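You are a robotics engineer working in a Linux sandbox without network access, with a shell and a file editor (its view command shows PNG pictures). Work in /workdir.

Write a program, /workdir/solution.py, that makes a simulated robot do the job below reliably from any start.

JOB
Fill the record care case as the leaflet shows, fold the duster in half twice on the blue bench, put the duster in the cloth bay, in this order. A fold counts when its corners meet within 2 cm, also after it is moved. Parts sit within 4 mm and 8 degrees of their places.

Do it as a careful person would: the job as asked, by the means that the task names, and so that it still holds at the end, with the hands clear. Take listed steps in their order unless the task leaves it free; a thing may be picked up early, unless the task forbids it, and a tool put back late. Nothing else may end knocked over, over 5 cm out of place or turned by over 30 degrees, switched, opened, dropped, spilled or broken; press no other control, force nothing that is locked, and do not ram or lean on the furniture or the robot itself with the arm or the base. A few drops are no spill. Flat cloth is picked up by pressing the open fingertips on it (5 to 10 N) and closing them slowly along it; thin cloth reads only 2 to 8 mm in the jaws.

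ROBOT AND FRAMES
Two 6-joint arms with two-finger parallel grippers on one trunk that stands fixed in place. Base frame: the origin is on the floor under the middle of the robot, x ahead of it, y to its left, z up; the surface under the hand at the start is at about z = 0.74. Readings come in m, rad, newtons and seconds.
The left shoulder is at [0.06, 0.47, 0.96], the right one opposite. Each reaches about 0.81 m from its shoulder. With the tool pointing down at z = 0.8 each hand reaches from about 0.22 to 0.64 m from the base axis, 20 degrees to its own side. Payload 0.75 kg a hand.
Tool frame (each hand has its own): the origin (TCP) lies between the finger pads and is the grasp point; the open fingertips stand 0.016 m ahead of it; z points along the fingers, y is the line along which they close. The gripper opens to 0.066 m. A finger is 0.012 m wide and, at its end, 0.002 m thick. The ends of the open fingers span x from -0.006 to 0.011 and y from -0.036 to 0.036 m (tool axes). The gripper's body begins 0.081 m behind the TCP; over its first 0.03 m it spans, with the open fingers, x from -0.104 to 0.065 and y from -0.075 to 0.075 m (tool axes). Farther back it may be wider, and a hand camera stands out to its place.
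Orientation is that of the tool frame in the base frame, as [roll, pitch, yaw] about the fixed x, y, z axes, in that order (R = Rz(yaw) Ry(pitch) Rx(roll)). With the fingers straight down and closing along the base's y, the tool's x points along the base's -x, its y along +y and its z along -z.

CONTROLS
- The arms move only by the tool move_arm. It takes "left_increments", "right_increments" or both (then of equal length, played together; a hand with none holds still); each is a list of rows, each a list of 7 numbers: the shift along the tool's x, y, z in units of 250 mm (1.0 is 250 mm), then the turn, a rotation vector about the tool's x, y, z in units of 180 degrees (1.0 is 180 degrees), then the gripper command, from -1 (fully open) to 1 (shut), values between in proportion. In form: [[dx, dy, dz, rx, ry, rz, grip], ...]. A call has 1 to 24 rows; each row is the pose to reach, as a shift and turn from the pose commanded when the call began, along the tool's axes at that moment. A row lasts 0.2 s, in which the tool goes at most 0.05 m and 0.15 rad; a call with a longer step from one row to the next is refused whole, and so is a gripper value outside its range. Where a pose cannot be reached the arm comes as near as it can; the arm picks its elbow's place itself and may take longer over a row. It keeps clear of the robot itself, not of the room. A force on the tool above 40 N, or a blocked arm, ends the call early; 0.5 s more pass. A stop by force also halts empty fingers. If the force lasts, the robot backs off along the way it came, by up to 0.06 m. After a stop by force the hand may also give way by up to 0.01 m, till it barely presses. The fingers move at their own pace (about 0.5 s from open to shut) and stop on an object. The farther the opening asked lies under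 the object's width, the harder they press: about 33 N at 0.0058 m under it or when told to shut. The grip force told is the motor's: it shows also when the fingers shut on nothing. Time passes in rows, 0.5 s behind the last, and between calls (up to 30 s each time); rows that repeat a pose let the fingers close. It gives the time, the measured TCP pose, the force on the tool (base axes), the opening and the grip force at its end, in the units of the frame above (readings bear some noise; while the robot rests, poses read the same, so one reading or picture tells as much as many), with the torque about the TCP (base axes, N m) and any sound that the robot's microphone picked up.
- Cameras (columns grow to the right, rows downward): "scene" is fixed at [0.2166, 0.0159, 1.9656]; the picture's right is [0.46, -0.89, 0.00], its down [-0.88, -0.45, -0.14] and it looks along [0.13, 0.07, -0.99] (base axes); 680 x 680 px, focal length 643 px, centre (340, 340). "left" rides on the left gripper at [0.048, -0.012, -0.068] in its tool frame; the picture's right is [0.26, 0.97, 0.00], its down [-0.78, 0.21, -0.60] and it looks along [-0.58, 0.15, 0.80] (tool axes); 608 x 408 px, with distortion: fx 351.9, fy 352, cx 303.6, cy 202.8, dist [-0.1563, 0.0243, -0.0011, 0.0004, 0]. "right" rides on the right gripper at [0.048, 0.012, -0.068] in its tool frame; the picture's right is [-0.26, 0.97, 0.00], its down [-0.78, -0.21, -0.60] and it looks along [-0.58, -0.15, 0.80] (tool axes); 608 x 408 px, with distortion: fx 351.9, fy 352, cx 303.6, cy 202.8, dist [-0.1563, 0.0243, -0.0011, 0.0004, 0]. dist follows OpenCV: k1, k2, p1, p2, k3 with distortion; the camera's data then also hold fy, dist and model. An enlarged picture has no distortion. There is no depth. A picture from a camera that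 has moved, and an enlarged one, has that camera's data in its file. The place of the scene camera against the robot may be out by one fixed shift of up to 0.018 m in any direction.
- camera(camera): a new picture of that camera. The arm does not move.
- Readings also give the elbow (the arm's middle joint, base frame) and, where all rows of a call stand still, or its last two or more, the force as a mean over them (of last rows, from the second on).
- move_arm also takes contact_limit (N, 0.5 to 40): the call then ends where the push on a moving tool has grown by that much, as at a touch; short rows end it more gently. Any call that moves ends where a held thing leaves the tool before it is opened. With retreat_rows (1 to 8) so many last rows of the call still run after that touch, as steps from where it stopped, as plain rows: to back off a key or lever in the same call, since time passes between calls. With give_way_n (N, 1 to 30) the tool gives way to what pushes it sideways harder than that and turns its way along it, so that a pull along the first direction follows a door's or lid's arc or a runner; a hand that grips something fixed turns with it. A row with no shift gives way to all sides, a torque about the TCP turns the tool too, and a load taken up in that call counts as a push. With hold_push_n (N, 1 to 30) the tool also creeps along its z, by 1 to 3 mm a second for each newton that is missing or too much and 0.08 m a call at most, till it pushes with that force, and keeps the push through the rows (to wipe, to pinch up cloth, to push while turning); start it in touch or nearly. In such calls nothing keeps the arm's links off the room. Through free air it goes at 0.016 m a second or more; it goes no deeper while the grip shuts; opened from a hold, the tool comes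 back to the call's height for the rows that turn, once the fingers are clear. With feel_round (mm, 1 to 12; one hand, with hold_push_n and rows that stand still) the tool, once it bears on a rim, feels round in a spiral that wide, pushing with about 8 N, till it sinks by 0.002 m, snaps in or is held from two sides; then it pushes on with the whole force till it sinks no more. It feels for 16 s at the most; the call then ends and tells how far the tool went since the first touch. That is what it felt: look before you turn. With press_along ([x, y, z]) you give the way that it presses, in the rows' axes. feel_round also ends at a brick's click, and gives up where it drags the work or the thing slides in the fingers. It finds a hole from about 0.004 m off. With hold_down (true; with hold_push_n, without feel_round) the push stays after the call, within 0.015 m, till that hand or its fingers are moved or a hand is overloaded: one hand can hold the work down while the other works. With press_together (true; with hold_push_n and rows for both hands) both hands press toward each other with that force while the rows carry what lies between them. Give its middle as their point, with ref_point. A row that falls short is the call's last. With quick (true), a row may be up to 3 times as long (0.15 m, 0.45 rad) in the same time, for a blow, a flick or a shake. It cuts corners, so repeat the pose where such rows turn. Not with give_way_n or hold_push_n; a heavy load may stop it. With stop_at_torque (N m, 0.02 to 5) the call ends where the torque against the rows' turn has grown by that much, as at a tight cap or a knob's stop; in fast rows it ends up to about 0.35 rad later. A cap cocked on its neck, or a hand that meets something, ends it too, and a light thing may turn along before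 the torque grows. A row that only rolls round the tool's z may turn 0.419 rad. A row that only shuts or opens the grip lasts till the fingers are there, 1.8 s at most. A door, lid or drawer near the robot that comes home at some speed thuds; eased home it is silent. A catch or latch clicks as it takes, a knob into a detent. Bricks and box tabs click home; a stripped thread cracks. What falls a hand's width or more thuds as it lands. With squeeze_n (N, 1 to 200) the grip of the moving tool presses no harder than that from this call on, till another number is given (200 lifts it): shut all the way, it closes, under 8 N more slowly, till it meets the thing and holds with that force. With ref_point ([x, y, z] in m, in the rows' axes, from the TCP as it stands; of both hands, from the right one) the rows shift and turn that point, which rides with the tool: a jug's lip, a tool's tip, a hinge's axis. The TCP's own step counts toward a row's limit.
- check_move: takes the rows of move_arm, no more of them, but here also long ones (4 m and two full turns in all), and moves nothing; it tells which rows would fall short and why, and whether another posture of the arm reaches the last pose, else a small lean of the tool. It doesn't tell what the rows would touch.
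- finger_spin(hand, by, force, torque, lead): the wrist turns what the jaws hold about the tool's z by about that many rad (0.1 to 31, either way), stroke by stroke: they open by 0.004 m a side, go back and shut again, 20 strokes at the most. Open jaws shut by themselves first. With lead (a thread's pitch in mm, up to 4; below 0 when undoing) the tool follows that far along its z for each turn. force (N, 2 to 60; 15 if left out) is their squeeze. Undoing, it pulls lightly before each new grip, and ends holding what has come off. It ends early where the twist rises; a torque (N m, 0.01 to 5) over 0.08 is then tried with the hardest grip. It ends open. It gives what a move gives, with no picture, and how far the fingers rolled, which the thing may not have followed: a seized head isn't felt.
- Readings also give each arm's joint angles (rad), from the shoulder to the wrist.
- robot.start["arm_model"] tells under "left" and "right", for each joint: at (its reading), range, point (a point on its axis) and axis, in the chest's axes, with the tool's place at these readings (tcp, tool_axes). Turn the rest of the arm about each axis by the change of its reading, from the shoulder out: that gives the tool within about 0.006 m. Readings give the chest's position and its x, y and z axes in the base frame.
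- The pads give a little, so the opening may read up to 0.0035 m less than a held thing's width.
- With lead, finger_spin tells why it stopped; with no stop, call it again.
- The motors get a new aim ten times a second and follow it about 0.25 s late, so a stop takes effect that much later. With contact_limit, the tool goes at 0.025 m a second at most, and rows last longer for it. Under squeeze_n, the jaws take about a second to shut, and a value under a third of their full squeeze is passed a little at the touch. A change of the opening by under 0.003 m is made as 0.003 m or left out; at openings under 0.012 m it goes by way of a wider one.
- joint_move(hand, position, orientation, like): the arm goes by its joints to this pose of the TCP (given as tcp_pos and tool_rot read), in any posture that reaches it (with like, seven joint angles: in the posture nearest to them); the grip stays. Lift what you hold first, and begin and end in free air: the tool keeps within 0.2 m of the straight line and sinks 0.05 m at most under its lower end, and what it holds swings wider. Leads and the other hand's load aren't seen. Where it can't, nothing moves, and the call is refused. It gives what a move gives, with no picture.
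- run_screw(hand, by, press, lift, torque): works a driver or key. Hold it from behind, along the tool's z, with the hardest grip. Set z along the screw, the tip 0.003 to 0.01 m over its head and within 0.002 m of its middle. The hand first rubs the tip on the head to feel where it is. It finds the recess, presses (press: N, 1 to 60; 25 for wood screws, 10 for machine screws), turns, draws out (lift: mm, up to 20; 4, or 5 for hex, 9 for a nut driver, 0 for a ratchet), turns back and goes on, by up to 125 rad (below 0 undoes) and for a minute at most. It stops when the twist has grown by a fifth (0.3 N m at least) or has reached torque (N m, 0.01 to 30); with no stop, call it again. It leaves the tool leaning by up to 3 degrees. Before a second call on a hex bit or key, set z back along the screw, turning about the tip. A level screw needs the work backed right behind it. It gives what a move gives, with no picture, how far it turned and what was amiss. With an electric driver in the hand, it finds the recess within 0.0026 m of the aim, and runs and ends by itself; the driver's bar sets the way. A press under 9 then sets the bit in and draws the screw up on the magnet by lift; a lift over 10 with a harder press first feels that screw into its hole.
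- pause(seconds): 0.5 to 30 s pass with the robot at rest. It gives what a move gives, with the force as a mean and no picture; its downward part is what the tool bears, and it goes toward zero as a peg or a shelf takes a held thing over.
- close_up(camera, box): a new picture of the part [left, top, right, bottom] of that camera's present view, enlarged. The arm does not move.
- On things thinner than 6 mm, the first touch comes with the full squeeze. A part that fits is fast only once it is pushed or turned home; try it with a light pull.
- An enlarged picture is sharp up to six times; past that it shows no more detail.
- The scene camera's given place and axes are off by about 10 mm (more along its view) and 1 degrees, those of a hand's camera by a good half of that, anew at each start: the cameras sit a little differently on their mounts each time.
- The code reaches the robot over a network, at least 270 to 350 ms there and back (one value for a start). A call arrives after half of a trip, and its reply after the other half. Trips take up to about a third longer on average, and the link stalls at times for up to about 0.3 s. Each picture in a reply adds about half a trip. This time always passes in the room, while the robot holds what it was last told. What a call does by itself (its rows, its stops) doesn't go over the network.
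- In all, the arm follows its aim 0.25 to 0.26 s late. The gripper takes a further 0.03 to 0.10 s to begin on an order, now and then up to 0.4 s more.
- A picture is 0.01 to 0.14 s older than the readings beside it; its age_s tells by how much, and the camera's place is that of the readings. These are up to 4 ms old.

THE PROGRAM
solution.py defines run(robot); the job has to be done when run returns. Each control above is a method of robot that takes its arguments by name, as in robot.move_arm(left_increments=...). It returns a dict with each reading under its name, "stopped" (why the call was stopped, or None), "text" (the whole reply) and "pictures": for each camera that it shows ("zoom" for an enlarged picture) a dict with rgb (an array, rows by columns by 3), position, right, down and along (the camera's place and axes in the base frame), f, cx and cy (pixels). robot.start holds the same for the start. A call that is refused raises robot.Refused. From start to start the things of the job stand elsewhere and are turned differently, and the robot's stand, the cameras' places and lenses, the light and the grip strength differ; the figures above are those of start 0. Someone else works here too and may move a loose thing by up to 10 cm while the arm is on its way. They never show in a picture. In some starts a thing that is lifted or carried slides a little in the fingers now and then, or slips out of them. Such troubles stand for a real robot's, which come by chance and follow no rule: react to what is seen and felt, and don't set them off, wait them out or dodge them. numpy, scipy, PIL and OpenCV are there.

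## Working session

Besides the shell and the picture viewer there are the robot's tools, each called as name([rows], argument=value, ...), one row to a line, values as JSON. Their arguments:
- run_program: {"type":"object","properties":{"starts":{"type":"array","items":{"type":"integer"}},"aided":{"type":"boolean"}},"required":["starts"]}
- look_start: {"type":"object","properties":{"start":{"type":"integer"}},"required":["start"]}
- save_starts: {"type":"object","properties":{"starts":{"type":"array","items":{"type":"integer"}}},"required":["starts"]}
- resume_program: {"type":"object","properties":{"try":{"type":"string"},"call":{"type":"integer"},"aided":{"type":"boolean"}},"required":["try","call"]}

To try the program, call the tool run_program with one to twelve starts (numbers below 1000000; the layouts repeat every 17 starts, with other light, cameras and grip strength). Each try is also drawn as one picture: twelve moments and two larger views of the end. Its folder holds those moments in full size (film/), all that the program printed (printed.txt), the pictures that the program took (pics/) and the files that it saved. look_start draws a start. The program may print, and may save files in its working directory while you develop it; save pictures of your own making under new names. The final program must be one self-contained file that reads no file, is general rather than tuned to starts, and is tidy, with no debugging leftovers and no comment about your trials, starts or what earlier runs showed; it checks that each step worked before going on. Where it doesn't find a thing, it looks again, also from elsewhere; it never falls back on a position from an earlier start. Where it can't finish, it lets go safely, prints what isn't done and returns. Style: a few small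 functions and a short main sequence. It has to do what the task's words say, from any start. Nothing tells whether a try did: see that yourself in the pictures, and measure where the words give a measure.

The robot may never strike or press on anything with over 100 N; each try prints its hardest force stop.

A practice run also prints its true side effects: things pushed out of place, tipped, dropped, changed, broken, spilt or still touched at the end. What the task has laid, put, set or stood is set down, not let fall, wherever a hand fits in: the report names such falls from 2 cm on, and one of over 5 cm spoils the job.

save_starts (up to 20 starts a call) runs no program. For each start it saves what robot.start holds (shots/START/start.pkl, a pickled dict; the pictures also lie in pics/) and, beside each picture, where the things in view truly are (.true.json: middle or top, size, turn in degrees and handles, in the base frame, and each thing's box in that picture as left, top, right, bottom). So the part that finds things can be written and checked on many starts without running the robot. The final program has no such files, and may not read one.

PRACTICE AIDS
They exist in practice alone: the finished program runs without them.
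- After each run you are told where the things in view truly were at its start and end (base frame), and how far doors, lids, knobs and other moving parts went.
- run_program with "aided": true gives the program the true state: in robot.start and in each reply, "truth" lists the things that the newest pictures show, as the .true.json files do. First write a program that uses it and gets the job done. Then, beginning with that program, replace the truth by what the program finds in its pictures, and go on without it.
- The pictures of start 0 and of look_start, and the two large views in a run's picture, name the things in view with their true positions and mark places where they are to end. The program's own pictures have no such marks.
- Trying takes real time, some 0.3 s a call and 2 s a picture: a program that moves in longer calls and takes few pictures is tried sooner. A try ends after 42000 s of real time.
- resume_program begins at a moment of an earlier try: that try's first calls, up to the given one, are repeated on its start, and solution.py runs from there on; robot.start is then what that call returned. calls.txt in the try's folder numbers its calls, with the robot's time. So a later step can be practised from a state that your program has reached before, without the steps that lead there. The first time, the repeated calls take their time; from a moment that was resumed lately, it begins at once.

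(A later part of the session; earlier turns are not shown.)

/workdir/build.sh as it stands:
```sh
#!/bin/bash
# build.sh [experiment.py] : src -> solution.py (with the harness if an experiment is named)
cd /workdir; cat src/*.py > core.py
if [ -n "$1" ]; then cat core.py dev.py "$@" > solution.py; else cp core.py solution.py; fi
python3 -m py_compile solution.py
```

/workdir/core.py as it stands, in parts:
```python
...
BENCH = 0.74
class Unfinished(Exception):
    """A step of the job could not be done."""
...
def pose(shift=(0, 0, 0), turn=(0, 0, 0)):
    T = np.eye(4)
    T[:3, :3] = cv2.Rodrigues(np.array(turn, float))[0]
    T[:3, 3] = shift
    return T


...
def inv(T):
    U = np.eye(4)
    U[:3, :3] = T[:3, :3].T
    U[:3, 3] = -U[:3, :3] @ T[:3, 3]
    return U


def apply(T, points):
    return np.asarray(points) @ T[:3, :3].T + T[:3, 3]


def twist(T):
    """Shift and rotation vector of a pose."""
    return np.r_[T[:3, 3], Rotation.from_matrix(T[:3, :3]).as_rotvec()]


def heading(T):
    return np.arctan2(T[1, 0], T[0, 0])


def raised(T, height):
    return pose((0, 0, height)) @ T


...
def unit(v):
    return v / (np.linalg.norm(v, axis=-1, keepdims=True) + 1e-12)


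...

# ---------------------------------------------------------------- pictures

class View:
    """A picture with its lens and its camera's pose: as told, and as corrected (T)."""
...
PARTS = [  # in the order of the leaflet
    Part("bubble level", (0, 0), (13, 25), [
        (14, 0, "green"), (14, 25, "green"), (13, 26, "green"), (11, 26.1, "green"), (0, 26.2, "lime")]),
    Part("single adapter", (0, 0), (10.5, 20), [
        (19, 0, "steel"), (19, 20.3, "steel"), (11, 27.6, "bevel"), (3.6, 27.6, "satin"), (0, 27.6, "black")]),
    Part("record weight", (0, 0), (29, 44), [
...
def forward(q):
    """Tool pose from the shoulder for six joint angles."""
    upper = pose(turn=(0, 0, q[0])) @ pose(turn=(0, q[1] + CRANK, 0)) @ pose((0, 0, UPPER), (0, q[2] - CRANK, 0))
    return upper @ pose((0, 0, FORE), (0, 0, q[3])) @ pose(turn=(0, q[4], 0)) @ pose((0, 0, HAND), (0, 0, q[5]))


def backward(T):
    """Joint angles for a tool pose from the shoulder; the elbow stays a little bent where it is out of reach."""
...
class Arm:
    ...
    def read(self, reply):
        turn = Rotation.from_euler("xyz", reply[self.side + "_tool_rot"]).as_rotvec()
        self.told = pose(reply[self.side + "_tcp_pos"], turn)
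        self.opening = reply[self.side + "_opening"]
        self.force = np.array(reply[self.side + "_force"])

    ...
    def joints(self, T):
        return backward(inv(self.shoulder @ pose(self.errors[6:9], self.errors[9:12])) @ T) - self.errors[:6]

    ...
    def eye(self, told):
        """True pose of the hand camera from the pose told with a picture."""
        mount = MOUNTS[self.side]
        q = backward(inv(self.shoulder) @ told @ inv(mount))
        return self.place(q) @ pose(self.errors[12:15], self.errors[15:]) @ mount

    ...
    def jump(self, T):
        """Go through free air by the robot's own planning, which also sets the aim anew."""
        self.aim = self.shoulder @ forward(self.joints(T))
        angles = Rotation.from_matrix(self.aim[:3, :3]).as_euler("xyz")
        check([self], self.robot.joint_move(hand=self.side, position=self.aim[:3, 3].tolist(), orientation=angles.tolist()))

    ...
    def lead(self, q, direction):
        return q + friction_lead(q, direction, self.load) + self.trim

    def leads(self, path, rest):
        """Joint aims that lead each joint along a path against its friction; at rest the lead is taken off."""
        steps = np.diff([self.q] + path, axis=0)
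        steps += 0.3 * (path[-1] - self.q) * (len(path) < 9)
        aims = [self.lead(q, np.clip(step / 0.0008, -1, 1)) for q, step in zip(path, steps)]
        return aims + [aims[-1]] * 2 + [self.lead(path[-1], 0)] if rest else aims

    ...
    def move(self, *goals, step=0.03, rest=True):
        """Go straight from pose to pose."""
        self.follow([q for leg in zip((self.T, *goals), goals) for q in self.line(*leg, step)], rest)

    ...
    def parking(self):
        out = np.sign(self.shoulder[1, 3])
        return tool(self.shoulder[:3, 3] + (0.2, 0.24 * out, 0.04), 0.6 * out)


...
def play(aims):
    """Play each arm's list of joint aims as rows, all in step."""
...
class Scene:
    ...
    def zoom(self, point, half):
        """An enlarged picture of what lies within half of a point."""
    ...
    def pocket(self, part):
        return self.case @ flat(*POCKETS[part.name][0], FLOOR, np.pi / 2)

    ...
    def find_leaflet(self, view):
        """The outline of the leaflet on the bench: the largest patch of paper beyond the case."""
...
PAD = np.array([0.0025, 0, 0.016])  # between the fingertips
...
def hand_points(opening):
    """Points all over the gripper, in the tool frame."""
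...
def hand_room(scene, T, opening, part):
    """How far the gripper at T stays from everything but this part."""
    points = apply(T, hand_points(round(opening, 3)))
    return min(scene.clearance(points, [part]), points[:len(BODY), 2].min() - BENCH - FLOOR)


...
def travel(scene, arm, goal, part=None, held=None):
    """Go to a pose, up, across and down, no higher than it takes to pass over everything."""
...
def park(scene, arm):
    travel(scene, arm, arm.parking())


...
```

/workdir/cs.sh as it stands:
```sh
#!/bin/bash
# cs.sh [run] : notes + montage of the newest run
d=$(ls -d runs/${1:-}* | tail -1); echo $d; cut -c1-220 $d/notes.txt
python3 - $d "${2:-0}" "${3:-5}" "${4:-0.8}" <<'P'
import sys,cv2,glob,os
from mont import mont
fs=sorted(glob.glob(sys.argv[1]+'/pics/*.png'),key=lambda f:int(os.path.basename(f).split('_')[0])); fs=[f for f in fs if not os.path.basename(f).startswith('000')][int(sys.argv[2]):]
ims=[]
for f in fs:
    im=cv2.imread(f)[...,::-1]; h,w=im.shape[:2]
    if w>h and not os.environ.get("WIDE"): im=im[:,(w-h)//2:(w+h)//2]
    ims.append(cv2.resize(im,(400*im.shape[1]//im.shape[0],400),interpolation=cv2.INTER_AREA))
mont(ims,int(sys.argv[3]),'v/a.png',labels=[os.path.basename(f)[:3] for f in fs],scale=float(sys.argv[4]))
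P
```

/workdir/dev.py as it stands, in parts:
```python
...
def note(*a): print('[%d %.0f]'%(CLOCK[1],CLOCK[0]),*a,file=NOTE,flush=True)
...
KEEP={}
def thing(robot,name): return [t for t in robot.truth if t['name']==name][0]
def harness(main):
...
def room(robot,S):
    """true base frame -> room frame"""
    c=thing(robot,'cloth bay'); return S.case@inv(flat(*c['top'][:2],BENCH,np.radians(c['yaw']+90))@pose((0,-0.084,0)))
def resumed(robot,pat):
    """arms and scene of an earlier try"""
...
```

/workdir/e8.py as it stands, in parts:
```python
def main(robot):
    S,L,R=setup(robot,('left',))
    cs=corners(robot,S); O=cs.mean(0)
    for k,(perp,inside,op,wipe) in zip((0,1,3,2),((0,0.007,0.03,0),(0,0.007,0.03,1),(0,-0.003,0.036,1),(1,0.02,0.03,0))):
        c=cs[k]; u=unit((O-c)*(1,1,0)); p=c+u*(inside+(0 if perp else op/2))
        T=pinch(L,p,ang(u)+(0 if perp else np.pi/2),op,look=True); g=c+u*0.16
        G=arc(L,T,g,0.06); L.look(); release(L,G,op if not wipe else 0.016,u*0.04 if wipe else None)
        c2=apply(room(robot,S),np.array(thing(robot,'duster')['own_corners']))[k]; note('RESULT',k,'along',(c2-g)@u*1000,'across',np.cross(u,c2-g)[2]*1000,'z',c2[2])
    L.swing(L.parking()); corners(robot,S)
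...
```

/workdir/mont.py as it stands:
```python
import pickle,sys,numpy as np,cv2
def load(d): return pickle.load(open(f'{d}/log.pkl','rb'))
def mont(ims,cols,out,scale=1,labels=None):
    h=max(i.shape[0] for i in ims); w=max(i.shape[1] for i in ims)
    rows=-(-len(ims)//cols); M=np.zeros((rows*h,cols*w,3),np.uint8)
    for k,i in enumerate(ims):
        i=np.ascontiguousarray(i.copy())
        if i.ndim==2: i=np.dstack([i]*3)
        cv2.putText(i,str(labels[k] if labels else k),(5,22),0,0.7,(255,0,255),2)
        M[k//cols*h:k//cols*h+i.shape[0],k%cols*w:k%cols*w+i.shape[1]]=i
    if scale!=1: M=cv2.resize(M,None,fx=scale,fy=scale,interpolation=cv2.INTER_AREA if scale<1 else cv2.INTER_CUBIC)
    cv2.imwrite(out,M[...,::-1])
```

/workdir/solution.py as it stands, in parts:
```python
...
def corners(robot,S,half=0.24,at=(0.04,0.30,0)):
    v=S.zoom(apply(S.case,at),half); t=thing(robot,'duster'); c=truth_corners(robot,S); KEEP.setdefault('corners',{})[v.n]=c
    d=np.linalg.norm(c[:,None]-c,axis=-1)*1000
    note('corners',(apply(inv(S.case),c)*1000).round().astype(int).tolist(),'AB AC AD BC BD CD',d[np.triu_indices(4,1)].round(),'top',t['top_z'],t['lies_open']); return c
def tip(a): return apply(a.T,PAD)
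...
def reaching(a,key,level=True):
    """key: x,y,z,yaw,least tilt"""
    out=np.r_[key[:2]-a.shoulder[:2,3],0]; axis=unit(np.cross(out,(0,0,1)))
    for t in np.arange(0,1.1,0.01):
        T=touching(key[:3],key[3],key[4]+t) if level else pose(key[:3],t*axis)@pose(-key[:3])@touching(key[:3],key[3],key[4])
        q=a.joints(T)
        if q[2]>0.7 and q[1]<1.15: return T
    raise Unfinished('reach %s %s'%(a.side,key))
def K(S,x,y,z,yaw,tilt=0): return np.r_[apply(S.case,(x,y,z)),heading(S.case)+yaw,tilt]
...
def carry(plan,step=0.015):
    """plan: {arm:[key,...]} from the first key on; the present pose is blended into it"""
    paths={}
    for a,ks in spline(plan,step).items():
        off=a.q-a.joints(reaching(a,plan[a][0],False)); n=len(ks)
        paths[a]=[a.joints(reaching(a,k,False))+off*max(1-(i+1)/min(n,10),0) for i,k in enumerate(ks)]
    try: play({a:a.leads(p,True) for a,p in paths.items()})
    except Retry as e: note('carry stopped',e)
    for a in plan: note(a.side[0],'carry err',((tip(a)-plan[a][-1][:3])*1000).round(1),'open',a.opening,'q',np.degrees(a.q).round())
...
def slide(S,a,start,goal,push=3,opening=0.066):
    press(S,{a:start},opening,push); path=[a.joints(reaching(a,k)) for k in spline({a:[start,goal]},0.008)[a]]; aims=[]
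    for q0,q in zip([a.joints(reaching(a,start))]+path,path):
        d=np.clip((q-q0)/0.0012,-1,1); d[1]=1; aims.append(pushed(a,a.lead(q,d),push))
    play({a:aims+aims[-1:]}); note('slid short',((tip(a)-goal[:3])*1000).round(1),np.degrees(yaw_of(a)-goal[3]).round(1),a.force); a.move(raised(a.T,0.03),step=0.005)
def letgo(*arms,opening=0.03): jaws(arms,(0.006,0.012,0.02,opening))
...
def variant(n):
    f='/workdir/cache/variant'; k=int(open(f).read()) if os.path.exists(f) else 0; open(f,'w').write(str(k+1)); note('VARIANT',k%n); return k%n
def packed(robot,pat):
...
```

View /workdir/v/a.png

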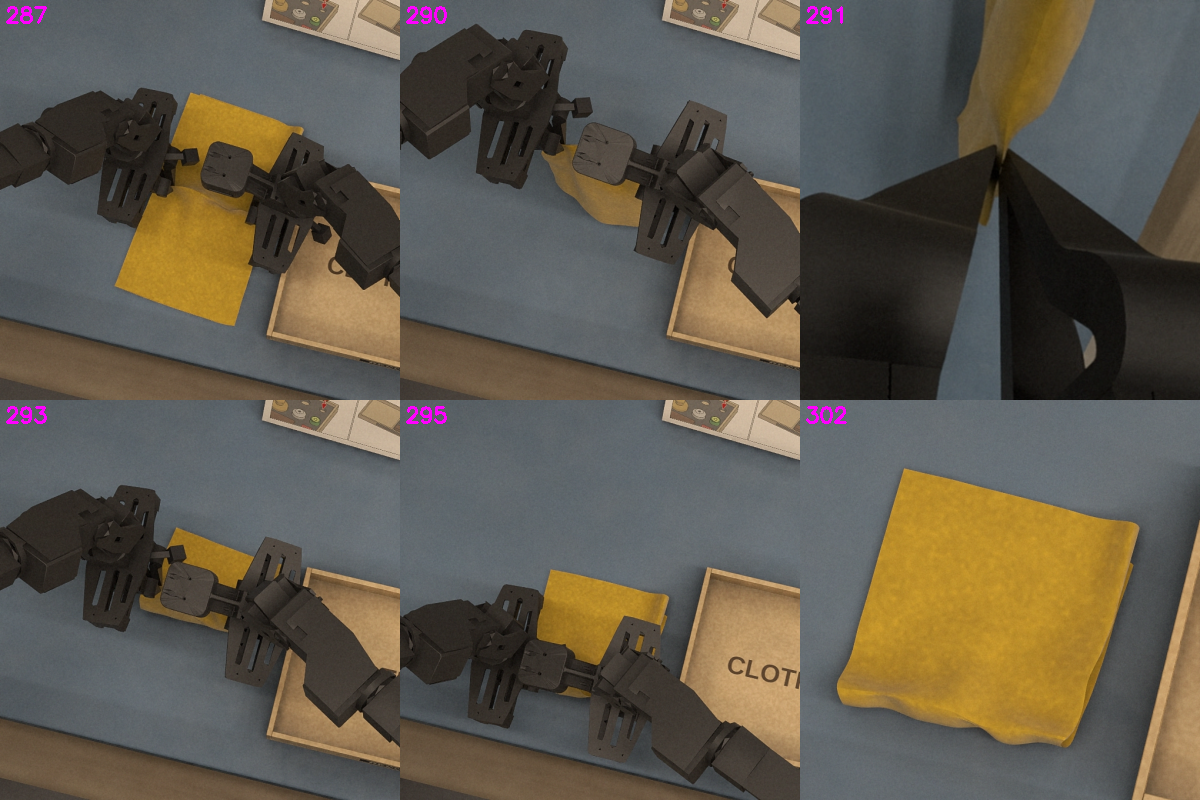

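```bash
cd /workdir
cat > cl.py <<'E'

# ======== cloth experiments
VERBOSE=False
def truth_corners(robot,S): return apply(room(robot,S),np.array(thing(robot,'duster')['own_corners']))
def corners(robot,S,half=0.24,at=(0.04,0.30,0)):
    v=S.zoom(apply(S.case,at),half); t=thing(robot,'duster'); c=truth_corners(robot,S); KEEP.setdefault('corners',{})[v.n]=c
    d=np.linalg.norm(c[:,None]-c,axis=-1)*1000
    note('corners',str((apply(inv(S.case),c)*1000).round().astype(int).tolist()).replace(' ',''),'AB AC AD BC BD CD',d[np.triu_indices(4,1)].round().astype(int),'top',t['top_z'],t['lies_open']); return c
def tip(a): return apply(a.T,PAD)
def ang(u): return np.arctan2(u[1],u[0])
def way(yaw): return np.array([np.cos(yaw),np.sin(yaw)])
def touching(point,yaw,lean):
    z=unit(np.r_[lean,-1]); left=np.r_[way(yaw+np.pi/2),0]; y=unit(left-z*(left@z)); T=np.eye(4); T[:3,:3]=np.c_[np.cross(y,z),y,z]
    T[:3,3]=point+np.array([0,0,0.0085*abs(T[2,0])]); return T@pose(-PAD)
def reaching(a,key,level=True):
    """key: x,y,z,yaw,lean x,lean y (tangents)"""
    out=unit(key[:2]-a.shoulder[:2,3]); lean=key[4:]; back=unit(lean)
    more=way(key[3])*np.sign(way(key[3])@out) if level else unit(out-min(out@back,0)*min(np.linalg.norm(lean)/0.3,1)*back)
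    for t in np.tan(np.arange(0,1.2,0.01)):
        T=touching(key[:3],key[3],lean+t*more); q=a.joints(T)
        if q[2]>0.7 and q[1]<1.15: return T
    raise Unfinished('reach %s %s'%(a.side,key))
def K(S,x,y,z,yaw,lean=(0,0)): return np.r_[apply(S.case,(x,y,z)),heading(S.case)+yaw,S.case[:2,:2]@lean]
def at(key,z): return np.r_[key[:2],BENCH+z,key[3:]]
def spline(plan,step):
    keys={a:np.array(k) for a,k in plan.items()}
    legs=np.max([np.linalg.norm(np.diff(k,axis=0)*(1,1,1,0.15,0.15,0.15),axis=1) for k in keys.values()],axis=0); s=np.r_[0,np.cumsum(legs)]
    t=np.linspace(0,s[-1],int(s[-1]/step)+2)[1:]
    return {a:np.array([np.interp(t,s,c) for c in k.T]).T for a,k in keys.items()}
def carry(plan,step=0.015,learn=False):
    """plan: {arm:[key,...]} from the first key on; the present pose is blended into it"""
    paths={}
    for a,ks in spline(plan,step).items():
        off=a.q-a.joints(reaching(a,plan[a][0],False)); n=len(ks)
        paths[a]=[a.joints(reaching(a,k,False))+off*max(1-(i+1)/min(n,10),0) for i,k in enumerate(ks)]
    try: play({a:a.leads(p,True) for a,p in paths.items()})
    except Retry as e: note('carry stopped',e)
    note(*[(a.side[0],((tip(a)-plan[a][-1][:3])*1000).round().astype(int).tolist(),a.opening,np.degrees(a.q).round().astype(int).tolist()) for a in plan])
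    if learn:
        for a in plan: a.trim=a.trim+paths[a][-1]-a.q
def both(paths,rest=True):
    n=max(map(len,paths.values())); play({a:a.leads([p[0]]*(n-len(p))+p,rest) for a,p in paths.items()})
def pushed(a,q,push): return q+np.array([0,push*np.hypot(*forward(q)[:2,3])/150,0,0,0,0])
def press(S,plan,opening,push):
    Ts={a:reaching(a,at(k,0)) for a,k in plan.items()}
    for a,T in Ts.items():
        a.grip=opening; VERBOSE and note(a.side[0],'room',round(hand_room(S,T,opening,None),4),'tilt',round(np.arccos(-T[2,2]),2)); travel(S,a,raised(T,0.025))
    aims={}
    for a,T in Ts.items():
        A=a.leads([a.joints(raised(T,h)) for h in np.linspace(0.022,0,9)],False); aims[a]=A+[pushed(a,A[-1],push*k) for k in (0.5,1,1,1)]
    play(aims)
    for a,T in Ts.items(): VERBOSE and note(a.side[0],'off',((a.T-T)[:3,3]*1000).round(1),'rot',np.degrees(twist(inv(T)@a.T)[3:]).round(1),a.force)
    return Ts,{a:A[-1] for a,A in aims.items()}
def closeup(a,box=(184,123,424,283)):
    z=View(a.robot.close_up(camera=a.side,box=list(box))['pictures']['zoom']); z.T=a.eye(z.told); return z
def jaws(aims,grips):
    for g in grips:
        for a in aims: a.grip=g
        try: play({a:[q] for a,q in aims.items()})
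        except Retry: pass
def pinch(S,plan,opening=0.04,push=8,look=False,n=8,rise=0.012):
    Ts,aims=press(S,plan,opening,push)
    jaws(aims,np.linspace(opening,0,n+1)[1:].tolist()+[0]); shut=[a.opening for a in plan]
    both({a:a.line(a.T,pose(np.r_[(a.T-T)[:2,3],rise])@T,0.004) for a,T in Ts.items()})
    note('pinch',opening,push,n,'shut',shut,'lifted',[a.opening for a in plan])
    return Ts
def slide(S,a,start,goal,push=3,opening=0.066):
    press(S,{a:start},opening,push); path=[a.joints(reaching(a,k)) for k in spline({a:[start,goal]},0.008)[a]]; aims=[]
    for q0,q in zip([a.joints(reaching(a,start))]+path,path):
        d=np.clip((q-q0)/0.0012,-1,1); d[1]=1; aims.append(pushed(a,a.lead(q,d),push))
    play({a:aims+aims[-1:]}); note('slid short',((tip(a)-goal[:3])*1000).round(1),a.force); a.move(raised(a.T,0.03),step=0.005)
def letgo(*arms,opening=0.02): jaws({a:backward(inv(a.shoulder)@a.aim) for a in arms},(0.008,0.014,opening))
def away(S,*arms):
    both({a:a.line(a.T,raised(a.T,0.03),0.006) for a in arms})
    for a in arms: park(S,a)
def variant(n):
    f='/workdir/cache/variant'; k=int(open(f).read()) if os.path.exists(f) else 0; open(f,'w').write(str(k+1)); note('VARIANT',k%n); return k%n
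def packed(robot,pat,jump=True):
    S,L,R=resumed(robot,pat); S.places={p:S.pocket(p) for p in PARTS}; S.leaflet=None
    if jump:
        L.jump(L.parking()); R.jump(R.parking()); S.find_leaflet(S.zoom(apply(S.case,(0.15,0,0)),0.38))
    return S,L,R
def frame(c):
    A,B,C,D=c; u=unit((C-B+D-A)*(1,1,0)); return u,np.cross((0,0,1),u)
def apart(L,TL,R,TR):
    a,b=apply(TL,hand_points(0.04))[::3],apply(TR,hand_points(0.04))[::3]
    return np.linalg.norm(a[:,None]-b,axis=-1).min()
E
cat > e23.py <<'E'
def main(robot):
    S,L,R=packed(robot,'034_start25')
    A,B,C,D=c=corners(robot,S); u,v=frame(c)
    kr=np.r_[((B+C)/2+0.012*v)[:2],BENCH,ang(v),0,0]; kl=np.r_[((A+D)/2-0.012*v)[:2],BENCH,ang(v)-np.pi,0,0]
    pinch(S,{R:kr,L:kl}); corners(robot,S)
    if min(L.opening,R.opening)<0.0008: return
    kr[:3],kl[:3]=tip(R),tip(L); w=np.linalg.norm(kr[:2]-kl[:2]); note('w',w)
    def line(x,z,y=0.37,phi=np.pi/2,lean=(0,0)): return [K(S,x+s*w/2*np.cos(phi),y+s*w/2*np.sin(phi),z,phi-np.pi*(s>0),lean) for s in (-1,1)]
    def go(ks,**o): carry({R:[k[0] for k in ks],L:[k[1] for k in ks]},**o); corners(robot,S); return [ks[-1]]
    ks=go([(kr,kl),(at(kr,0.16),at(kl,0.16))],learn=True)
    for x,z in [(0.15,0.16),(0.135,0.125),(0.10,0.09),(0.06,0.06),(0.02,0.03),(-0.01,0.015),(-0.04,0.015),(-0.06,0.003),(-0.10,0.003)]:
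        ks=go(ks+[line(x,z)])
    letgo(L,R); away(S,L,R); corners(robot,S)
run=harness(main)
E
./build.sh cl.py e23.py
```

```text
(no output)
```

resume_program(try="036_start25", call=197, aided=true)

```text
start 25: the program ran to its end; ended at 610 s after 47 calls; force stops 0; side effects: none; picture: runs/042_start25/film.png
truly, at the start (base frame, m): wash bottle middle [0.616, -0.142, 0.788], turned -70.0 degrees; stylus fluid bottle middle [0.6, -0.244, 0.771], turned -57.0 degrees; stylus brush middle [0.507, -0.371, 0.761], turned -93.0 degrees; record weight middle [0.55, -0.088, 0.762], turned -85.0 degrees; single adapter middle [0.551, -0.167, 0.754], turned -82.0 degrees; bubble level middle [0.548, -0.248, 0.753], turned -85.0 degrees; record brush middle [0.567, 0.009, 0.755], turned -91.0 degrees; spare stylus pod middle [0.62, -0.322, 0.756], turned -108.0 degrees; duster middle [0.47, 0.271, 0.742], its own corners [[0.301, 0.39, 0.741], [0.341, 0.115, 0.741], [0.637, 0.146, 0.741], [0.594, 0.438, 0.741]], 98% lying open; blue bench top [0.625, 0.1, 0.74], turned -90.0 degrees; cloth bay top [0.4, -0.071, 0.746], turned -90.0 degrees; record care case middle [0.4, -0.155, 0.755], turned -90.0 degrees
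truly, at the end (base frame, m): wash bottle middle [0.465, -0.201, 0.794], turned -99.0 degrees; stylus fluid bottle middle [0.466, -0.257, 0.777], turned -57.0 degrees; stylus brush middle [0.466, -0.309, 0.767], turned 58.0 degrees; record weight middle [0.4, -0.204, 0.768], turned -39.0 degrees; single adapter middle [0.401, -0.264, 0.76], turned -35.0 degrees; bubble level middle [0.401, -0.313, 0.759], turned 6.0 degrees; record brush middle [0.334, -0.224, 0.761], turned 90.0 degrees; spare stylus pod middle [0.335, -0.308, 0.762], turned 90.0 degrees; duster middle [0.367, 0.214, 0.741], its own corners [[0.435, 0.364, 0.741], [0.435, 0.065, 0.741], [0.436, 0.064, 0.742], [0.438, 0.363, 0.741]], 52% lying open; blue bench top [0.625, 0.1, 0.74], turned -90.0 degrees; cloth bay top [0.4, -0.071, 0.746], turned -90.0 degrees
```

```bash
cd /workdir; ./cs.sh "" 3 6 0.6; grep -c . $(ls -d runs/* | tail -1)/calls.txt
```

```text
runs/042_start25
[4 522] corners [[-101,527,1],[-118,229,1],[177,215,1],[192,512,1]] AB AC AD BC BD CD [298 418 293 295 420 297] top 0.743 1.0
[18 558] pinch 0.04 8 8 shut [0.0018, 0.002] lifted [0.0018, 0.0018]
[19 558] corners [[-82,528,1],[-99,229,1],[163,214,1],[182,513,1]] AB AC AD BC BD CD [299 398 264 262 400 300] top 0.766 0.9
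[19 558] w 0.2710277734312625
[20 562] ('r', [-1, -1, 3], 0.0018, [55, 50, 42, 2, 62, -29]) ('l', [0, 0, 1], 0.0018, [-16, 15, 99, -2, 67, 76])
[21 562] corners [[45,520,24],[29,222,23],[30,221,26],[48,518,24]] AB AC AD BC BD CD [298 299   4   3 297 298] top 0.913 0.09
[22 565] ('r', [0, 0, 8], 0.0018, [47, 55, 41, 2, 37, -31]) ('l', [0, 0, 0], 0.0018, [-13, 33, 69, -2, 78, 77])
[23 565] corners [[147,514,23],[154,218,34],[156,216,34],[151,514,23]] AB AC AD BC BD CD [296 298   4   3 296 298] top 0.918 0.09
[24 568] ('r', [0, 1, 7], 0.0018, [48, 58, 40, 1, 41, -32]) ('l', [0, 0, 0], 0.0018, [-14, 32, 78, -2, 70, 76])
[25 568] corners [[141,517,1],[146,219,1],[149,217,1],[147,517,1]] AB AC AD BC BD CD [298 300   6   4 298 300] top 0.879 0.1
[26 571] ('r', [-1, -1, 5], 0.0018, [50, 59, 41, 2, 46, -34]) ('l', [0, 0, 0], 0.0018, [-15, 29, 91, -2, 60, 75])
[27 571] corners [[142,517,1],[148,220,1],[152,218,2],[149,517,1]] AB AC AD BC BD CD [297 299   7   5 297 299] top 0.843 0.22
[28 574] ('r', [1, 1, 6], 0.0018, [53, 61, 40, 1, 53, -33]) ('l', [0, 1, 0], 0.0018, [-16, 26, 103, -2, 51, 74])
[29 574] corners [[143,519,1],[147,222,1],[151,220,2],[150,518,1]] AB AC AD BC BD CD [297 299   7   5 296 298] top 0.814 0.33
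[30 576] ('r', [1, 1, 4], 0.0018, [56, 63, 40, 1, 58, -32]) ('l', [1, 0, 1], 0.0018, [-18, 25, 113, -2, 42, 72])
[31 576] corners [[142,520,1],[145,222,1],[149,220,2],[148,519,2]] AB AC AD BC BD CD [298 300   6   5 297 299] top 0.784 0.46
[32 579] ('r', [2, 1, 5], 0.0018, [58, 64, 40, 2, 62, -30]) ('l', [1, -1, 1], 0.0018, [-19, 23, 120, -2, 36, 71])
[33 579] corners [[116,520,1],[121,222,1],[125,220,2],[122,520,1]] AB AC AD BC BD CD [298 300   6   5 298 300] top 0.771 0.48
[34 581] ('r', [0, 0, 1], 0.0018, [60, 64, 41, 2, 66, -28]) ('l', [1, 1, 1], 0.0018, [-21, 20, 127, -2, 33, 69])
[35 581] corners [[86,521,1],[90,222,1],[94,220,2],[93,520,1]] AB AC AD BC BD CD [299 301   7   5 298 300] top 0.769 0.5
[36 584] ('r', [4, 0, 4], 0.0018, [62, 64, 41, 1, 67, -27]) ('l', [1, 0, 0], 0.002, [-23, 20, 131, -2, 29, 67])
[37 584] corners [[72,520,1],[77,221,1],[79,220,2],[75,520,2]] AB AC AD BC BD CD [299 300   3   2 299 300] top 0.757 0.5
[38 586] ('r', [1, 2, 4], 0.0018, [65, 64, 41, 1, 71, -24]) ('l', [3, -1, 1], 0.002, [-26, 17, 138, -2, 25, 64])
[39 586] corners [[35,519,1],[35,220,1],[36,219,2],[37,518,2]] AB AC AD BC BD CD [299 300   2   2 298 299] top 0.757 0.5
[47 609] corners [[35,519,1],[35,220,1],[36,219,2],[38,518,1]] AB AC AD BC BD CD [299 300   3   2 298 299] top 0.752 0.52
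[47 609] cpu 1.29395155
244
```

```bash
cd /workdir
cat >> cl.py <<'E'
def runner(robot,S,L,R,quiet=False):
    def go(ks,**o):
        carry({R:[k[0] for k in ks],L:[k[1] for k in ks]},**o)
        if not quiet: corners(robot,S)
        return [ks[-1]]
    return go
def fold1(robot,S,L,R,quiet=False):
    A,B,C,D=c=corners(robot,S); u,v=frame(c); go=runner(robot,S,L,R,quiet)
    kr=np.r_[((B+C)/2+0.012*v)[:2],BENCH,ang(v),0,0]; kl=np.r_[((A+D)/2-0.012*v)[:2],BENCH,ang(v)-np.pi,0,0]
    pinch(S,{R:kr,L:kl})
    if min(L.opening,R.opening)<0.0008: raise Unfinished('missed')
    kr[:3],kl[:3]=tip(R),tip(L); w=np.linalg.norm(kr[:2]-kl[:2]); note('w',w)
    def line(x,y,z,phi,lean=(0,0)): return [K(S,x+s*w*np.cos(phi),y+s*w*np.sin(phi),z,phi-np.pi*s,lean) for s in (0,1)]
    ks=go([(kr,kl),(at(kr,0.16),at(kl,0.16))],learn=True); x=-0.105; x0,y0=apply(inv(S.case),kr[:3])[:2]
    ks=go(ks+[line(x0+(x-x0)*k,y0+(0.41-y0)*k*k,0.16,ang(v)-heading(S.case)+(0.25-ang(v))*k) for k in np.linspace(0,1,7)[1:]])
    ks=go(ks+[line(x,0.40,0.125,0.25,(0,0.1)),line(x,0.35,0.075,0.2,(0,0.3))])
    ks=go(ks+[line(x,0.285,0.018,0.12,(0,0.3)),line(x,0.265,0.004,0.08,(0,0.3))])
    ks=go(ks+[line(x,0.228,0.003,0,(0,0.3))])
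    letgo(L,R); away(S,L,R)
def fold2(robot,S,L,R,quiet=False):
    A,B,C,D=c=corners(robot,S); u=unit((A+D-B-C)*(1,1,0)); v=np.cross((0,0,1),u); go=runner(robot,S,L,R,quiet)
    M=c.mean(0); O=M-0.145*v
    kr=np.r_[(O+0.014*v)[:2],BENCH,ang(v),0.45*v[:2]]; kl=np.r_[(M-0.012*v)[:2],BENCH,ang(v),-0.2*v[:2]]
    note('apart',apart(L,reaching(L,kl),R,reaching(R,kr)),'room',hand_room(S,reaching(R,kr),0.04,None))
    pinch(S,{R:kr,L:kl})
    if min(L.opening,R.opening)<0.0008: raise Unfinished('missed')
    kr[:3],kl[:3]=tip(R),tip(L); w=np.linalg.norm(kr[:2]-kl[:2]); note('w',w)
    def line(x,z,y=0.24): return [K(S,x,y+s*w,z,np.pi/2,(0,-0.2 if s else 0.45)) for s in (0,1)]
    ks=go([(kr,kl),(at(kr,0.16),at(kl,0.16))],learn=True)
    ks=go(ks+[line(0.14,0.16),line(0.13,0.125),line(0.06,0.06)])
    ks=go(ks+[line(0.0,0.015),line(-0.025,0.004)])
    ks=go(ks+[line(-0.09,0.004)])
    letgo(L,R); away(S,L,R)
E
cat > e24.py <<'E'
def main(robot):
    S,L,R=packed(robot,'034_start25')
    fold1(robot,S,L,R); fold2(robot,S,L,R); corners(robot,S,0.12,(0,0.29,0))
run=harness(main)
E
./build.sh cl.py e24.py
```

```text
(no output)
```

resume_program(try="036_start25", call=197, aided=true)

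```text
start 25: the program ran to its end; ended at 583 s after 32 calls; force stops 0; side effects: rk cloth is still touched; picture: runs/043_start25/film.png
truly, at the start (base frame, m): wash bottle middle [0.616, -0.142, 0.788], turned -70.0 degrees; stylus fluid bottle middle [0.6, -0.244, 0.771], turned -57.0 degrees; stylus brush middle [0.507, -0.371, 0.761], turned -93.0 degrees; record weight middle [0.55, -0.088, 0.762], turned -85.0 degrees; single adapter middle [0.551, -0.167, 0.754], turned -82.0 degrees; bubble level middle [0.548, -0.248, 0.753], turned -85.0 degrees; record brush middle [0.567, 0.009, 0.755], turned -91.0 degrees; spare stylus pod middle [0.62, -0.322, 0.756], turned -108.0 degrees; duster middle [0.47, 0.271, 0.742], its own corners [[0.301, 0.39, 0.741], [0.341, 0.115, 0.741], [0.637, 0.146, 0.741], [0.594, 0.438, 0.741]], 98% lying open; blue bench top [0.625, 0.1, 0.74], turned -90.0 degrees; cloth bay top [0.4, -0.071, 0.746], turned -90.0 degrees; record care case middle [0.4, -0.155, 0.755], turned -90.0 degrees
truly, at the end (base frame, m): wash bottle middle [0.465, -0.201, 0.794], turned -99.0 degrees; stylus fluid bottle middle [0.466, -0.257, 0.777], turned -57.0 degrees; stylus brush middle [0.466, -0.309, 0.767], turned 58.0 degrees; record weight middle [0.4, -0.204, 0.768], turned -39.0 degrees; single adapter middle [0.401, -0.264, 0.76], turned -35.0 degrees; bubble level middle [0.401, -0.313, 0.759], turned 6.0 degrees; record brush middle [0.334, -0.224, 0.761], turned 90.0 degrees; spare stylus pod middle [0.335, -0.308, 0.762], turned 90.0 degrees; duster middle [0.431, 0.152, 0.742], its own corners [[0.58, 0.224, 0.742], [0.28, 0.219, 0.742], [0.281, 0.218, 0.741], [0.58, 0.223, 0.741]], 52%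 lying open; blue bench top [0.625, 0.1, 0.74], turned -90.0 degrees; cloth bay top [0.4, -0.071, 0.746], turned -90.0 degrees; leaflet middle [0.765, -0.087, 0.873], turned -93.0 degrees; record care case middle [0.4, -0.155, 0.755], turned -90.0 degrees
map(len,paths.values())); play({a:a.leads([p[0]]*(n-len(p))+p,rest) for a,p in paths.items()})
                                    ~~~~^^^^^^^^^^^^^^^^^^^^^^^^^^^^^^^^^^^^^^^^^^^^^^^^^^^^^^^^^^^^^^^^
  File "solution.py", line 655, in play
    check(batch, arm.robot.move_arm(**{arm.side + "_increments": [arm.row(T) for T in batch[arm]] for arm in batch}))
    ~~~~~^^^^^^^^^^^^^^^^^^^^^^^^^^^^^^^^^^^^^^^^^^^^^^^^^^^^^^^^^^^^^^^^^^^^^^^^^^^^^^^^^^^^^^^^^^^^^^^^^^^^^^^^^^^^
  File "solution.py", line 641, in check
    raise Retry(reply["stopped"] or "out of reach")
<run_path>.Retry: out of reach
```

```bash
cd /workdir; ./cs.sh "" 3 4 0.8; grep -c . $(ls -d runs/* | tail -1)/calls.txt
```

```text
runs/043_start25
[4 522] corners [[-101,527,1],[-118,229,1],[177,215,1],[192,512,1]] AB AC AD BC BD CD [298 418 293 295 420 297] top 0.743 1.0
[18 556] pinch 0.04 8 8 shut [0.0018, 0.002] lifted [0.0018, 0.0018]
[18 556] w 0.27029087999122897
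[19 560] ('r', [-1, 0, 2], 0.0018, [55, 50, 42, 2, 62, -29]) ('l', [0, 0, 1], 0.0018, [-16, 15, 99, -2, 67, 76])
[20 560] corners [[43,521,24],[26,224,23],[29,223,24],[47,519,25]] AB AC AD BC BD CD [297 298   5   3 296 297] top 0.913 0.09
[21 566] ('r', [0, 0, 5], 0.0018, [71, 58, 40, 1, 27, 43]) ('l', [0, 0, 0], 0.002, [-16, 36, 64, -2, 80, 150])
[22 566] corners [[165,479,23],[-127,422,35],[-122,419,27],[168,474,24]] AB AC AD BC BD CD [298 293   6  10 300 295] top 0.916 0.09
[23 570] ('r', [1, -1, 4], 0.0018, [68, 61, 40, 9, 47, 49]) ('l', [-1, -1, 1], 0.002, [-29, 55, 47, 12, 87, 137])
[24 570] corners [[160,473,2],[-133,416,1],[-129,408,1],[162,466,1]] AB AC AD BC BD CD [298 296   7   9 299 297] top 0.828 0.29
[25 574] ('r', [2, 1, 5], 0.0018, [64, 60, 50, 10, 56, 56]) ('l', [0, 0, 4], 0.002, [-42, 66, 41, 25, 72, 122])
[26 574] corners [[169,422,2],[-130,398,2],[-129,397,1],[169,421,1]] AB AC AD BC BD CD [300 299   1   2 300 299] top 0.763 0.49
[27 576] REPLY move_arm None ['left hand out of reach, approached as far as the arm can: row 3 (row 3: the arm would meet the other arm; short by 0.008 m and 0.017 rad)']
[27 576] carry stopped out of reach
[27 576] ('r', [3, 13, 6], 0.0018, [63, 54, 62, 11, 49, 57]) ('l', [0, 17, 9], 0.002, [-47, 65, 45, 38, 62, 109])
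[28 576] corners [[180,379,2],[-120,374,2],[-119,373,1],[180,378,1]] AB AC AD BC BD CD [300 299   1   2 300 299] top 0.768 0.5
[32 583] REPLY move_arm None ['right hand out of reach, approached as far as the arm can: row 1 (row 1: the arm would meet the other arm; short by 0.011 m and 0.0 rad)']
[32 583] Traceback (most recent call last):
  File "solution.py", line 1221, in run
    try: main(spy)
         ~~~~^^^^^
  File "solution.py", line 1382, in main
    fold1(robot,S,L,R); fold2(robot,S,L,R); corners(robot,S,0.12,(0,0.29,0))
    ~~~~~^^^^^^^^^^^^^
  File "solution.py", line 1365, in fold1
    letgo(L,R); away(S,L,R)
                ~~~~^^^^^^^
  File "solution.py", line 1333, in away
    both({a:a.line(a.T,raised(a.T,0.03),0.006) for a in arms})
    ~~~~^^^^^^^^^^^^^^^^^^^^^^^^^^^^^^^^^^^^^^^^^^^^^^^^^^^^^^
  File "solution.py", line 1301, in both
    n=max(map(len,paths.values())); play({a:a.leads([p[0]]*(n-len(p))+p,rest) for a,p in paths.items()})
                                    ~~~~^^^^^^^^^^^^^^^^^^^^^^^^^^^^^^^^^^^^^^^^^^^^^^^^^^^^^^^^^^^^^^^^
  File "solution.py", line 655, in play
    check(batch, arm.robot.move_arm(**{arm.side + "_increments": [arm.row(T) for T in batch[arm]] for arm in batch}))
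    ~~~~~^^^^^^^^^^^^^^^^^^^^^^^^^^^^^^^^^^^^^^^^^^^^^^^^^^^^^^^^^^^^^^^^^^^^^^^^^^^^^^^^^^^^^^^^^^^^^^^^^^^^^^^^^^^^
  File "solution.py", line 641, in check
    raise Retry(reply["stopped"] or "out of reach")
<run_path>.Retry: out of reach

[32 583] cpu 1.0655821909999998
229
```

View /workdir/v/a.png

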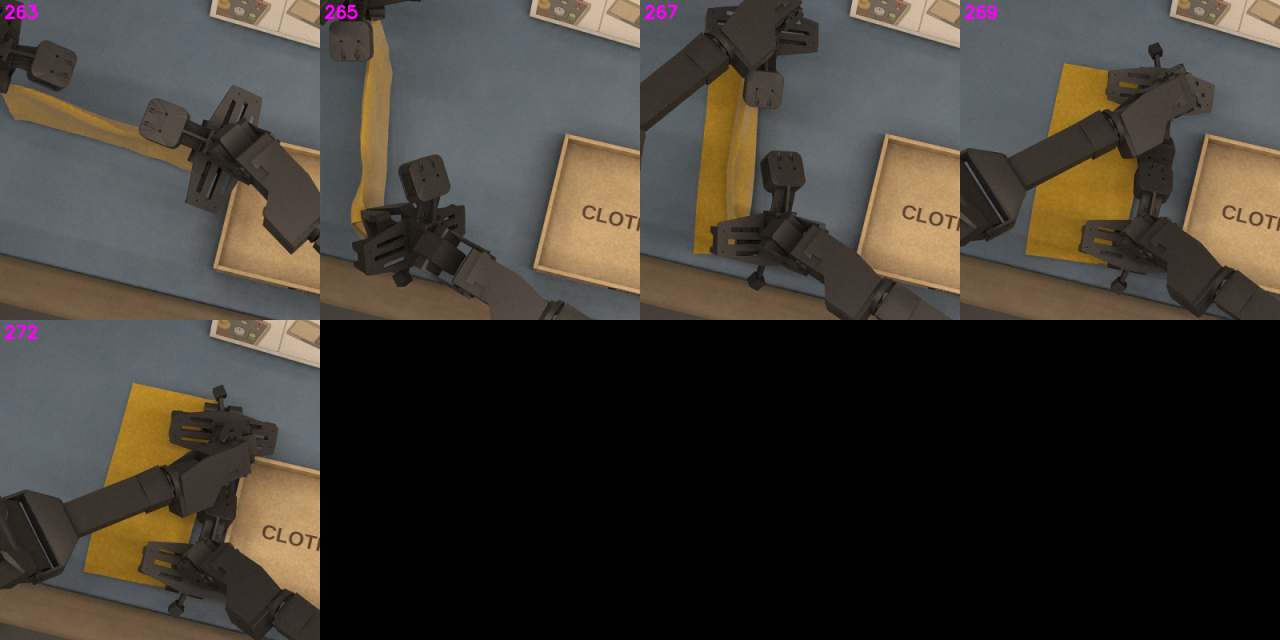

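```bash
cd /workdir; python3 - <<'E'
s=open('cl.py').read()
s=s.replace("BENCH,ang(v)-np.pi,0,0]\n    pinch(S,{R:kr,L:kl})\n    if min(L.opening,R.opening)<0.0008: raise","BENCH,ang(v),0,0]\n    pinch(S,{R:kr,L:kl})\n    if min(L.opening,R.opening)<0.0008: raise")
s=s.replace("z,phi-np.pi*s,lean) for s in (0,1)]","z,phi,lean) for s in (0,1)]").replace("(0,0.3))","(0,0.25))")
open('cl.py','w').write(s)
E
./build.sh cl.py e24.py
```

```text
(no output)
```

resume_program(try="036_start25", call=197, aided=true)

```text
start 25: the program ran to its end; ended at 683 s after 69 calls; force stops 0; side effects: none; picture: runs/044_start25/film.png
truly, at the start (base frame, m): wash bottle middle [0.616, -0.142, 0.788], turned -70.0 degrees; stylus fluid bottle middle [0.6, -0.244, 0.771], turned -57.0 degrees; stylus brush middle [0.507, -0.371, 0.761], turned -93.0 degrees; record weight middle [0.55, -0.088, 0.762], turned -85.0 degrees; single adapter middle [0.551, -0.167, 0.754], turned -82.0 degrees; bubble level middle [0.548, -0.248, 0.753], turned -85.0 degrees; record brush middle [0.567, 0.009, 0.755], turned -91.0 degrees; spare stylus pod middle [0.62, -0.322, 0.756], turned -108.0 degrees; duster middle [0.47, 0.271, 0.742], its own corners [[0.301, 0.39, 0.741], [0.341, 0.115, 0.741], [0.637, 0.146, 0.741], [0.594, 0.438, 0.741]], 98% lying open; blue bench top [0.625, 0.1, 0.74], turned -90.0 degrees; cloth bay top [0.4, -0.071, 0.746], turned -90.0 degrees; record care case middle [0.4, -0.155, 0.755], turned -90.0 degrees
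truly, at the end (base frame, m): wash bottle middle [0.465, -0.201, 0.794], turned -99.0 degrees; stylus fluid bottle middle [0.466, -0.257, 0.777], turned -57.0 degrees; stylus brush middle [0.466, -0.309, 0.767], turned 58.0 degrees; record weight middle [0.4, -0.204, 0.768], turned -39.0 degrees; single adapter middle [0.401, -0.264, 0.76], turned -35.0 degrees; bubble level middle [0.401, -0.313, 0.759], turned 6.0 degrees; record brush middle [0.334, -0.224, 0.761], turned 90.0 degrees; spare stylus pod middle [0.335, -0.308, 0.762], turned 90.0 degrees; duster middle [0.386, 0.111, 0.75], its own corners [[0.448, 0.197, 0.742], [0.426, 0.18, 0.741], [0.378, 0.076, 0.741], [0.489, 0.062, 0.741]], 30% lying open; blue bench top [0.625, 0.1, 0.74], turned -90.0 degrees; cloth bay top [0.4, -0.071, 0.746], turned -90.0 degrees
```

```bash
cd /workdir; ./cs.sh "" 6 4 0.8 | grep -v '^  '; grep -c . $(ls -d runs/* | tail -1)/calls.txt
```

```text
runs/044_start25
[4 522] corners [[-101,527,1],[-118,229,1],[177,215,1],[192,512,1]] AB AC AD BC BD CD [298 418 293 295 420 297] top 0.743 1.0
[15 558] REPLY move_arm stopped in row 1 (left hand): the held thing left the tool; the commanded pose is now the measured one ['stopped in row 1 (left hand): the held thing left the tool; the commanded pose is now the m
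[18 562] pinch 0.04 8 8 shut [0.0018, 0.002] lifted [0.0018, 0.0018]
[18 562] w 0.2708402302298402
[19 566] ('r', [0, -2, -4], 0.0018, [55, 51, 42, 2, 61, -28]) ('l', [-3, 0, -3], 0.0018, [-16, 14, 100, -2, 66, -103])
[20 566] corners [[43,522,20],[28,224,16],[28,224,17],[47,520,21]] AB AC AD BC BD CD [298 298   5   1 297 297] top 0.909 0.07
[21 572] ('r', [-1, 1, 8], 0.0018, [71, 58, 40, 1, 27, 42]) ('l', [1, 0, -1], 0.0018, [-16, 38, 62, -2, 81, -30])
[22 572] corners [[166,476,23],[-128,423,38],[-123,420,29],[167,475,23]] AB AC AD BC BD CD [299 294   1  11 300 295] top 0.918 0.08
[23 576] ('r', [0, 0, 4], 0.0018, [68, 61, 40, 8, 47, 49]) ('l', [0, 0, 2], 0.0018, [-27, 55, 47, 10, 86, -42])
[24 576] corners [[158,474,2],[-134,411,2],[-130,409,1],[161,467,1]] AB AC AD BC BD CD [299 295   8   5 300 297] top 0.829 0.29
[25 580] ('r', [0, 3, 5], 0.0018, [65, 62, 45, 9, 61, 58]) ('l', [1, 1, 4], 0.0018, [-40, 65, 41, 19, 70, -53])
[26 580] corners [[169,422,2],[-130,399,1],[-131,398,1],[168,421,1]] AB AC AD BC BD CD [300 301   2   1 299 300] top 0.762 0.49
[27 583] ('r', [1, 4, 5], 0.0018, [63, 54, 62, 10, 52, 59]) ('l', [2, -1, 8], 0.0018, [-46, 66, 43, 32, 59, -64])
[28 583] corners [[185,359,2],[-115,365,1],[-116,364,1],[184,357,1]] AB AC AD BC BD CD [300 301   2   1 299 300] top 0.768 0.49
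[37 608] corners [[184,360,2],[-115,365,1],[-116,364,1],[183,357,1]] AB AC AD BC BD CD [299 300   3   1 298 299] top 0.75 0.51
[37 608] apart 0.032592002819060176 room 0.0033474209043420633
[49 639] REPLY move_arm stopped in row 1 (left hand): the held thing left the tool; the commanded pose is now the measured one ['stopped in row 1 (left hand): the held thing left the tool; the commanded pose is now the m
[52 644] pinch 0.04 8 8 shut [0.0018, 0.0018] lifted [0.0018, 0.0018]
[52 644] w 0.11084565788191945
[53 648] ('r', [-2, 1, -2], 0.0018, [51, 52, 41, 18, 64, -41]) ('l', [-2, 0, -2], 0.0018, [-31, 21, 90, -13, 64, -116])
[54 648] corners [[43,349,21],[25,354,21],[-49,240,1],[109,268,1]] AB AC AD BC BD CD [ 19 144 106 137 122 160] top 0.91 0.14
[55 653] ('r', [-1, 0, 7], 0.0018, [49, 61, 41, 21, 52, -48]) ('l', [2, -2, 3], 0.0018, [-29, 33, 91, -15, 51, -112])
[56 653] corners [[167,351,1],[125,349,1],[45,225,1],[133,281,1]] AB AC AD BC BD CD [ 42 175  78 148  68 104] top 0.818 0.23
[57 656] ('r', [1, 0, 5], 0.0018, [55, 59, 54, 20, 49, -44]) ('l', [2, -1, 4], 0.0018, [-35, 30, 111, -19, 34, -112])
[58 656] corners [[112,351,1],[90,335,1],[31,223,1],[149,217,1]] AB AC AD BC BD CD [ 27 151 139 127 132 118] top 0.784 0.28
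[59 659] ('r', [1, 0, 6], 0.0018, [61, 52, 69, 20, 40, -41]) ('l', [3, -1, 3], 0.0018, [-41, 24, 123, -21, 26, -115])
[60 659] corners [[47,351,2],[26,335,1],[-22,231,1],[83,215,1]] AB AC AD BC BD CD [ 26 138 141 115 133 106] top 0.784 0.28
[69 683] corners [[48,352,2],[26,335,1],[-22,231,1],[89,217,1]] AB AC AD BC BD CD [ 28 140 141 115 134 112] top 0.785 0.3
[69 683] cpu 1.9678626019999998
266
```

View /workdir/v/a.png

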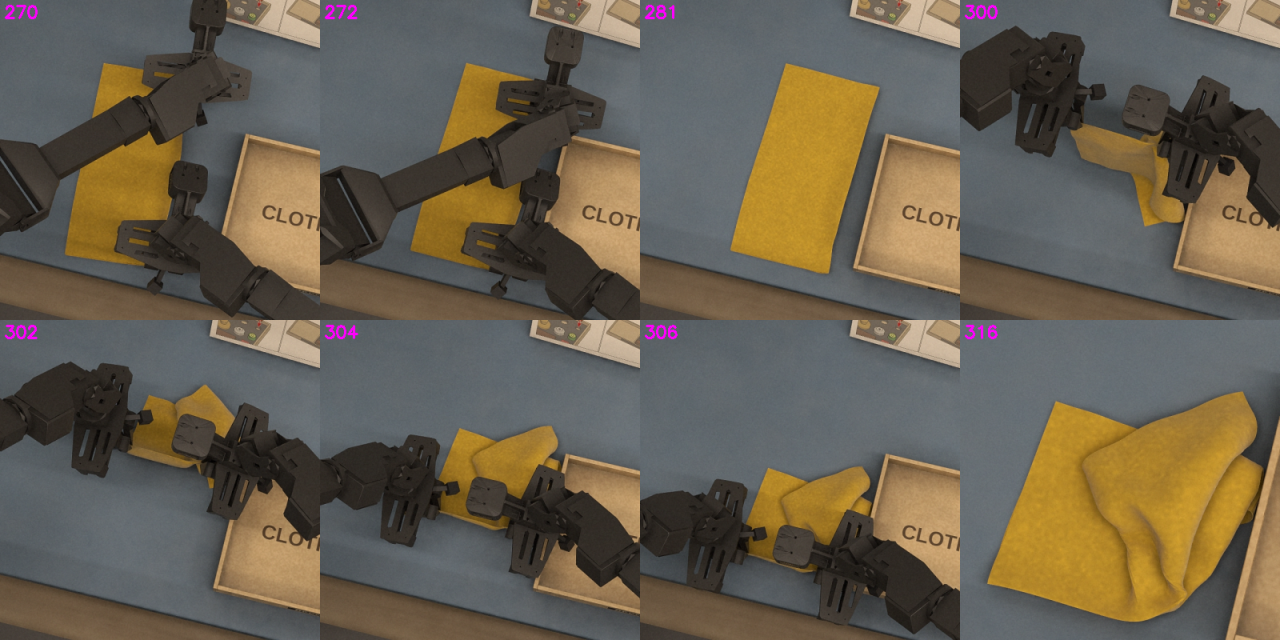

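```bash
cd /workdir
sed -n '233,236p' runs/044_start25/calls.txt
cat > e25.py <<'E'
def main(robot):
    S,L,R=packed(robot,'034_start25'); k=variant(6)
    A,B,C,D=c=corners(robot,S); u=unit((A+D-B-C)*(1,1,0)); v=np.cross((0,0,1),u)
    M=c.mean(0); O=M-0.145*v
    opening,push,inset,n=[(0.04,8,0.012,8),(0.06,8,0.02,12),(0.04,2,0.02,8),(0.04,16,0.02,8),(0.06,3,0.012,12),(0.05,8,0.03,10)][k]
    kr=np.r_[(O+0.014*v)[:2],BENCH,ang(v),0.45*v[:2]]; kl=np.r_[(M-inset*v)[:2],BENCH,ang(v),-0.2*v[:2]]
    global VERBOSE; VERBOSE=True
    Ts,aims=press(S,{R:kr,L:kl},opening,push); box=(170,90,470,290); closeup(L,box); c0=truth_corners(robot,S)
    for i,g in enumerate(np.linspace(opening,0,n+1)[1:].tolist()+[0]):
        jaws(aims,[g])
        if i%2==1 or i==n: closeup(L,box); note(L.opening,R.opening,L.force[2],R.force[2],(tip(L)[2]*1000).round(1),((truth_corners(robot,S)-c0)@u*1000).round())
    both({a:a.line(a.T,raised(T,0.03),0.004) for a,T in Ts.items()}); closeup(L,box); note(L.opening,R.opening); corners(robot,S)
run=harness(main)
E
echo 0 > cache/variant; ./build.sh cl.py e25.py
```

```text
233 608.1 s move_arm
234 608.4 s close_up
235 614.4 s move_arm
236 617.4 s move_arm
```

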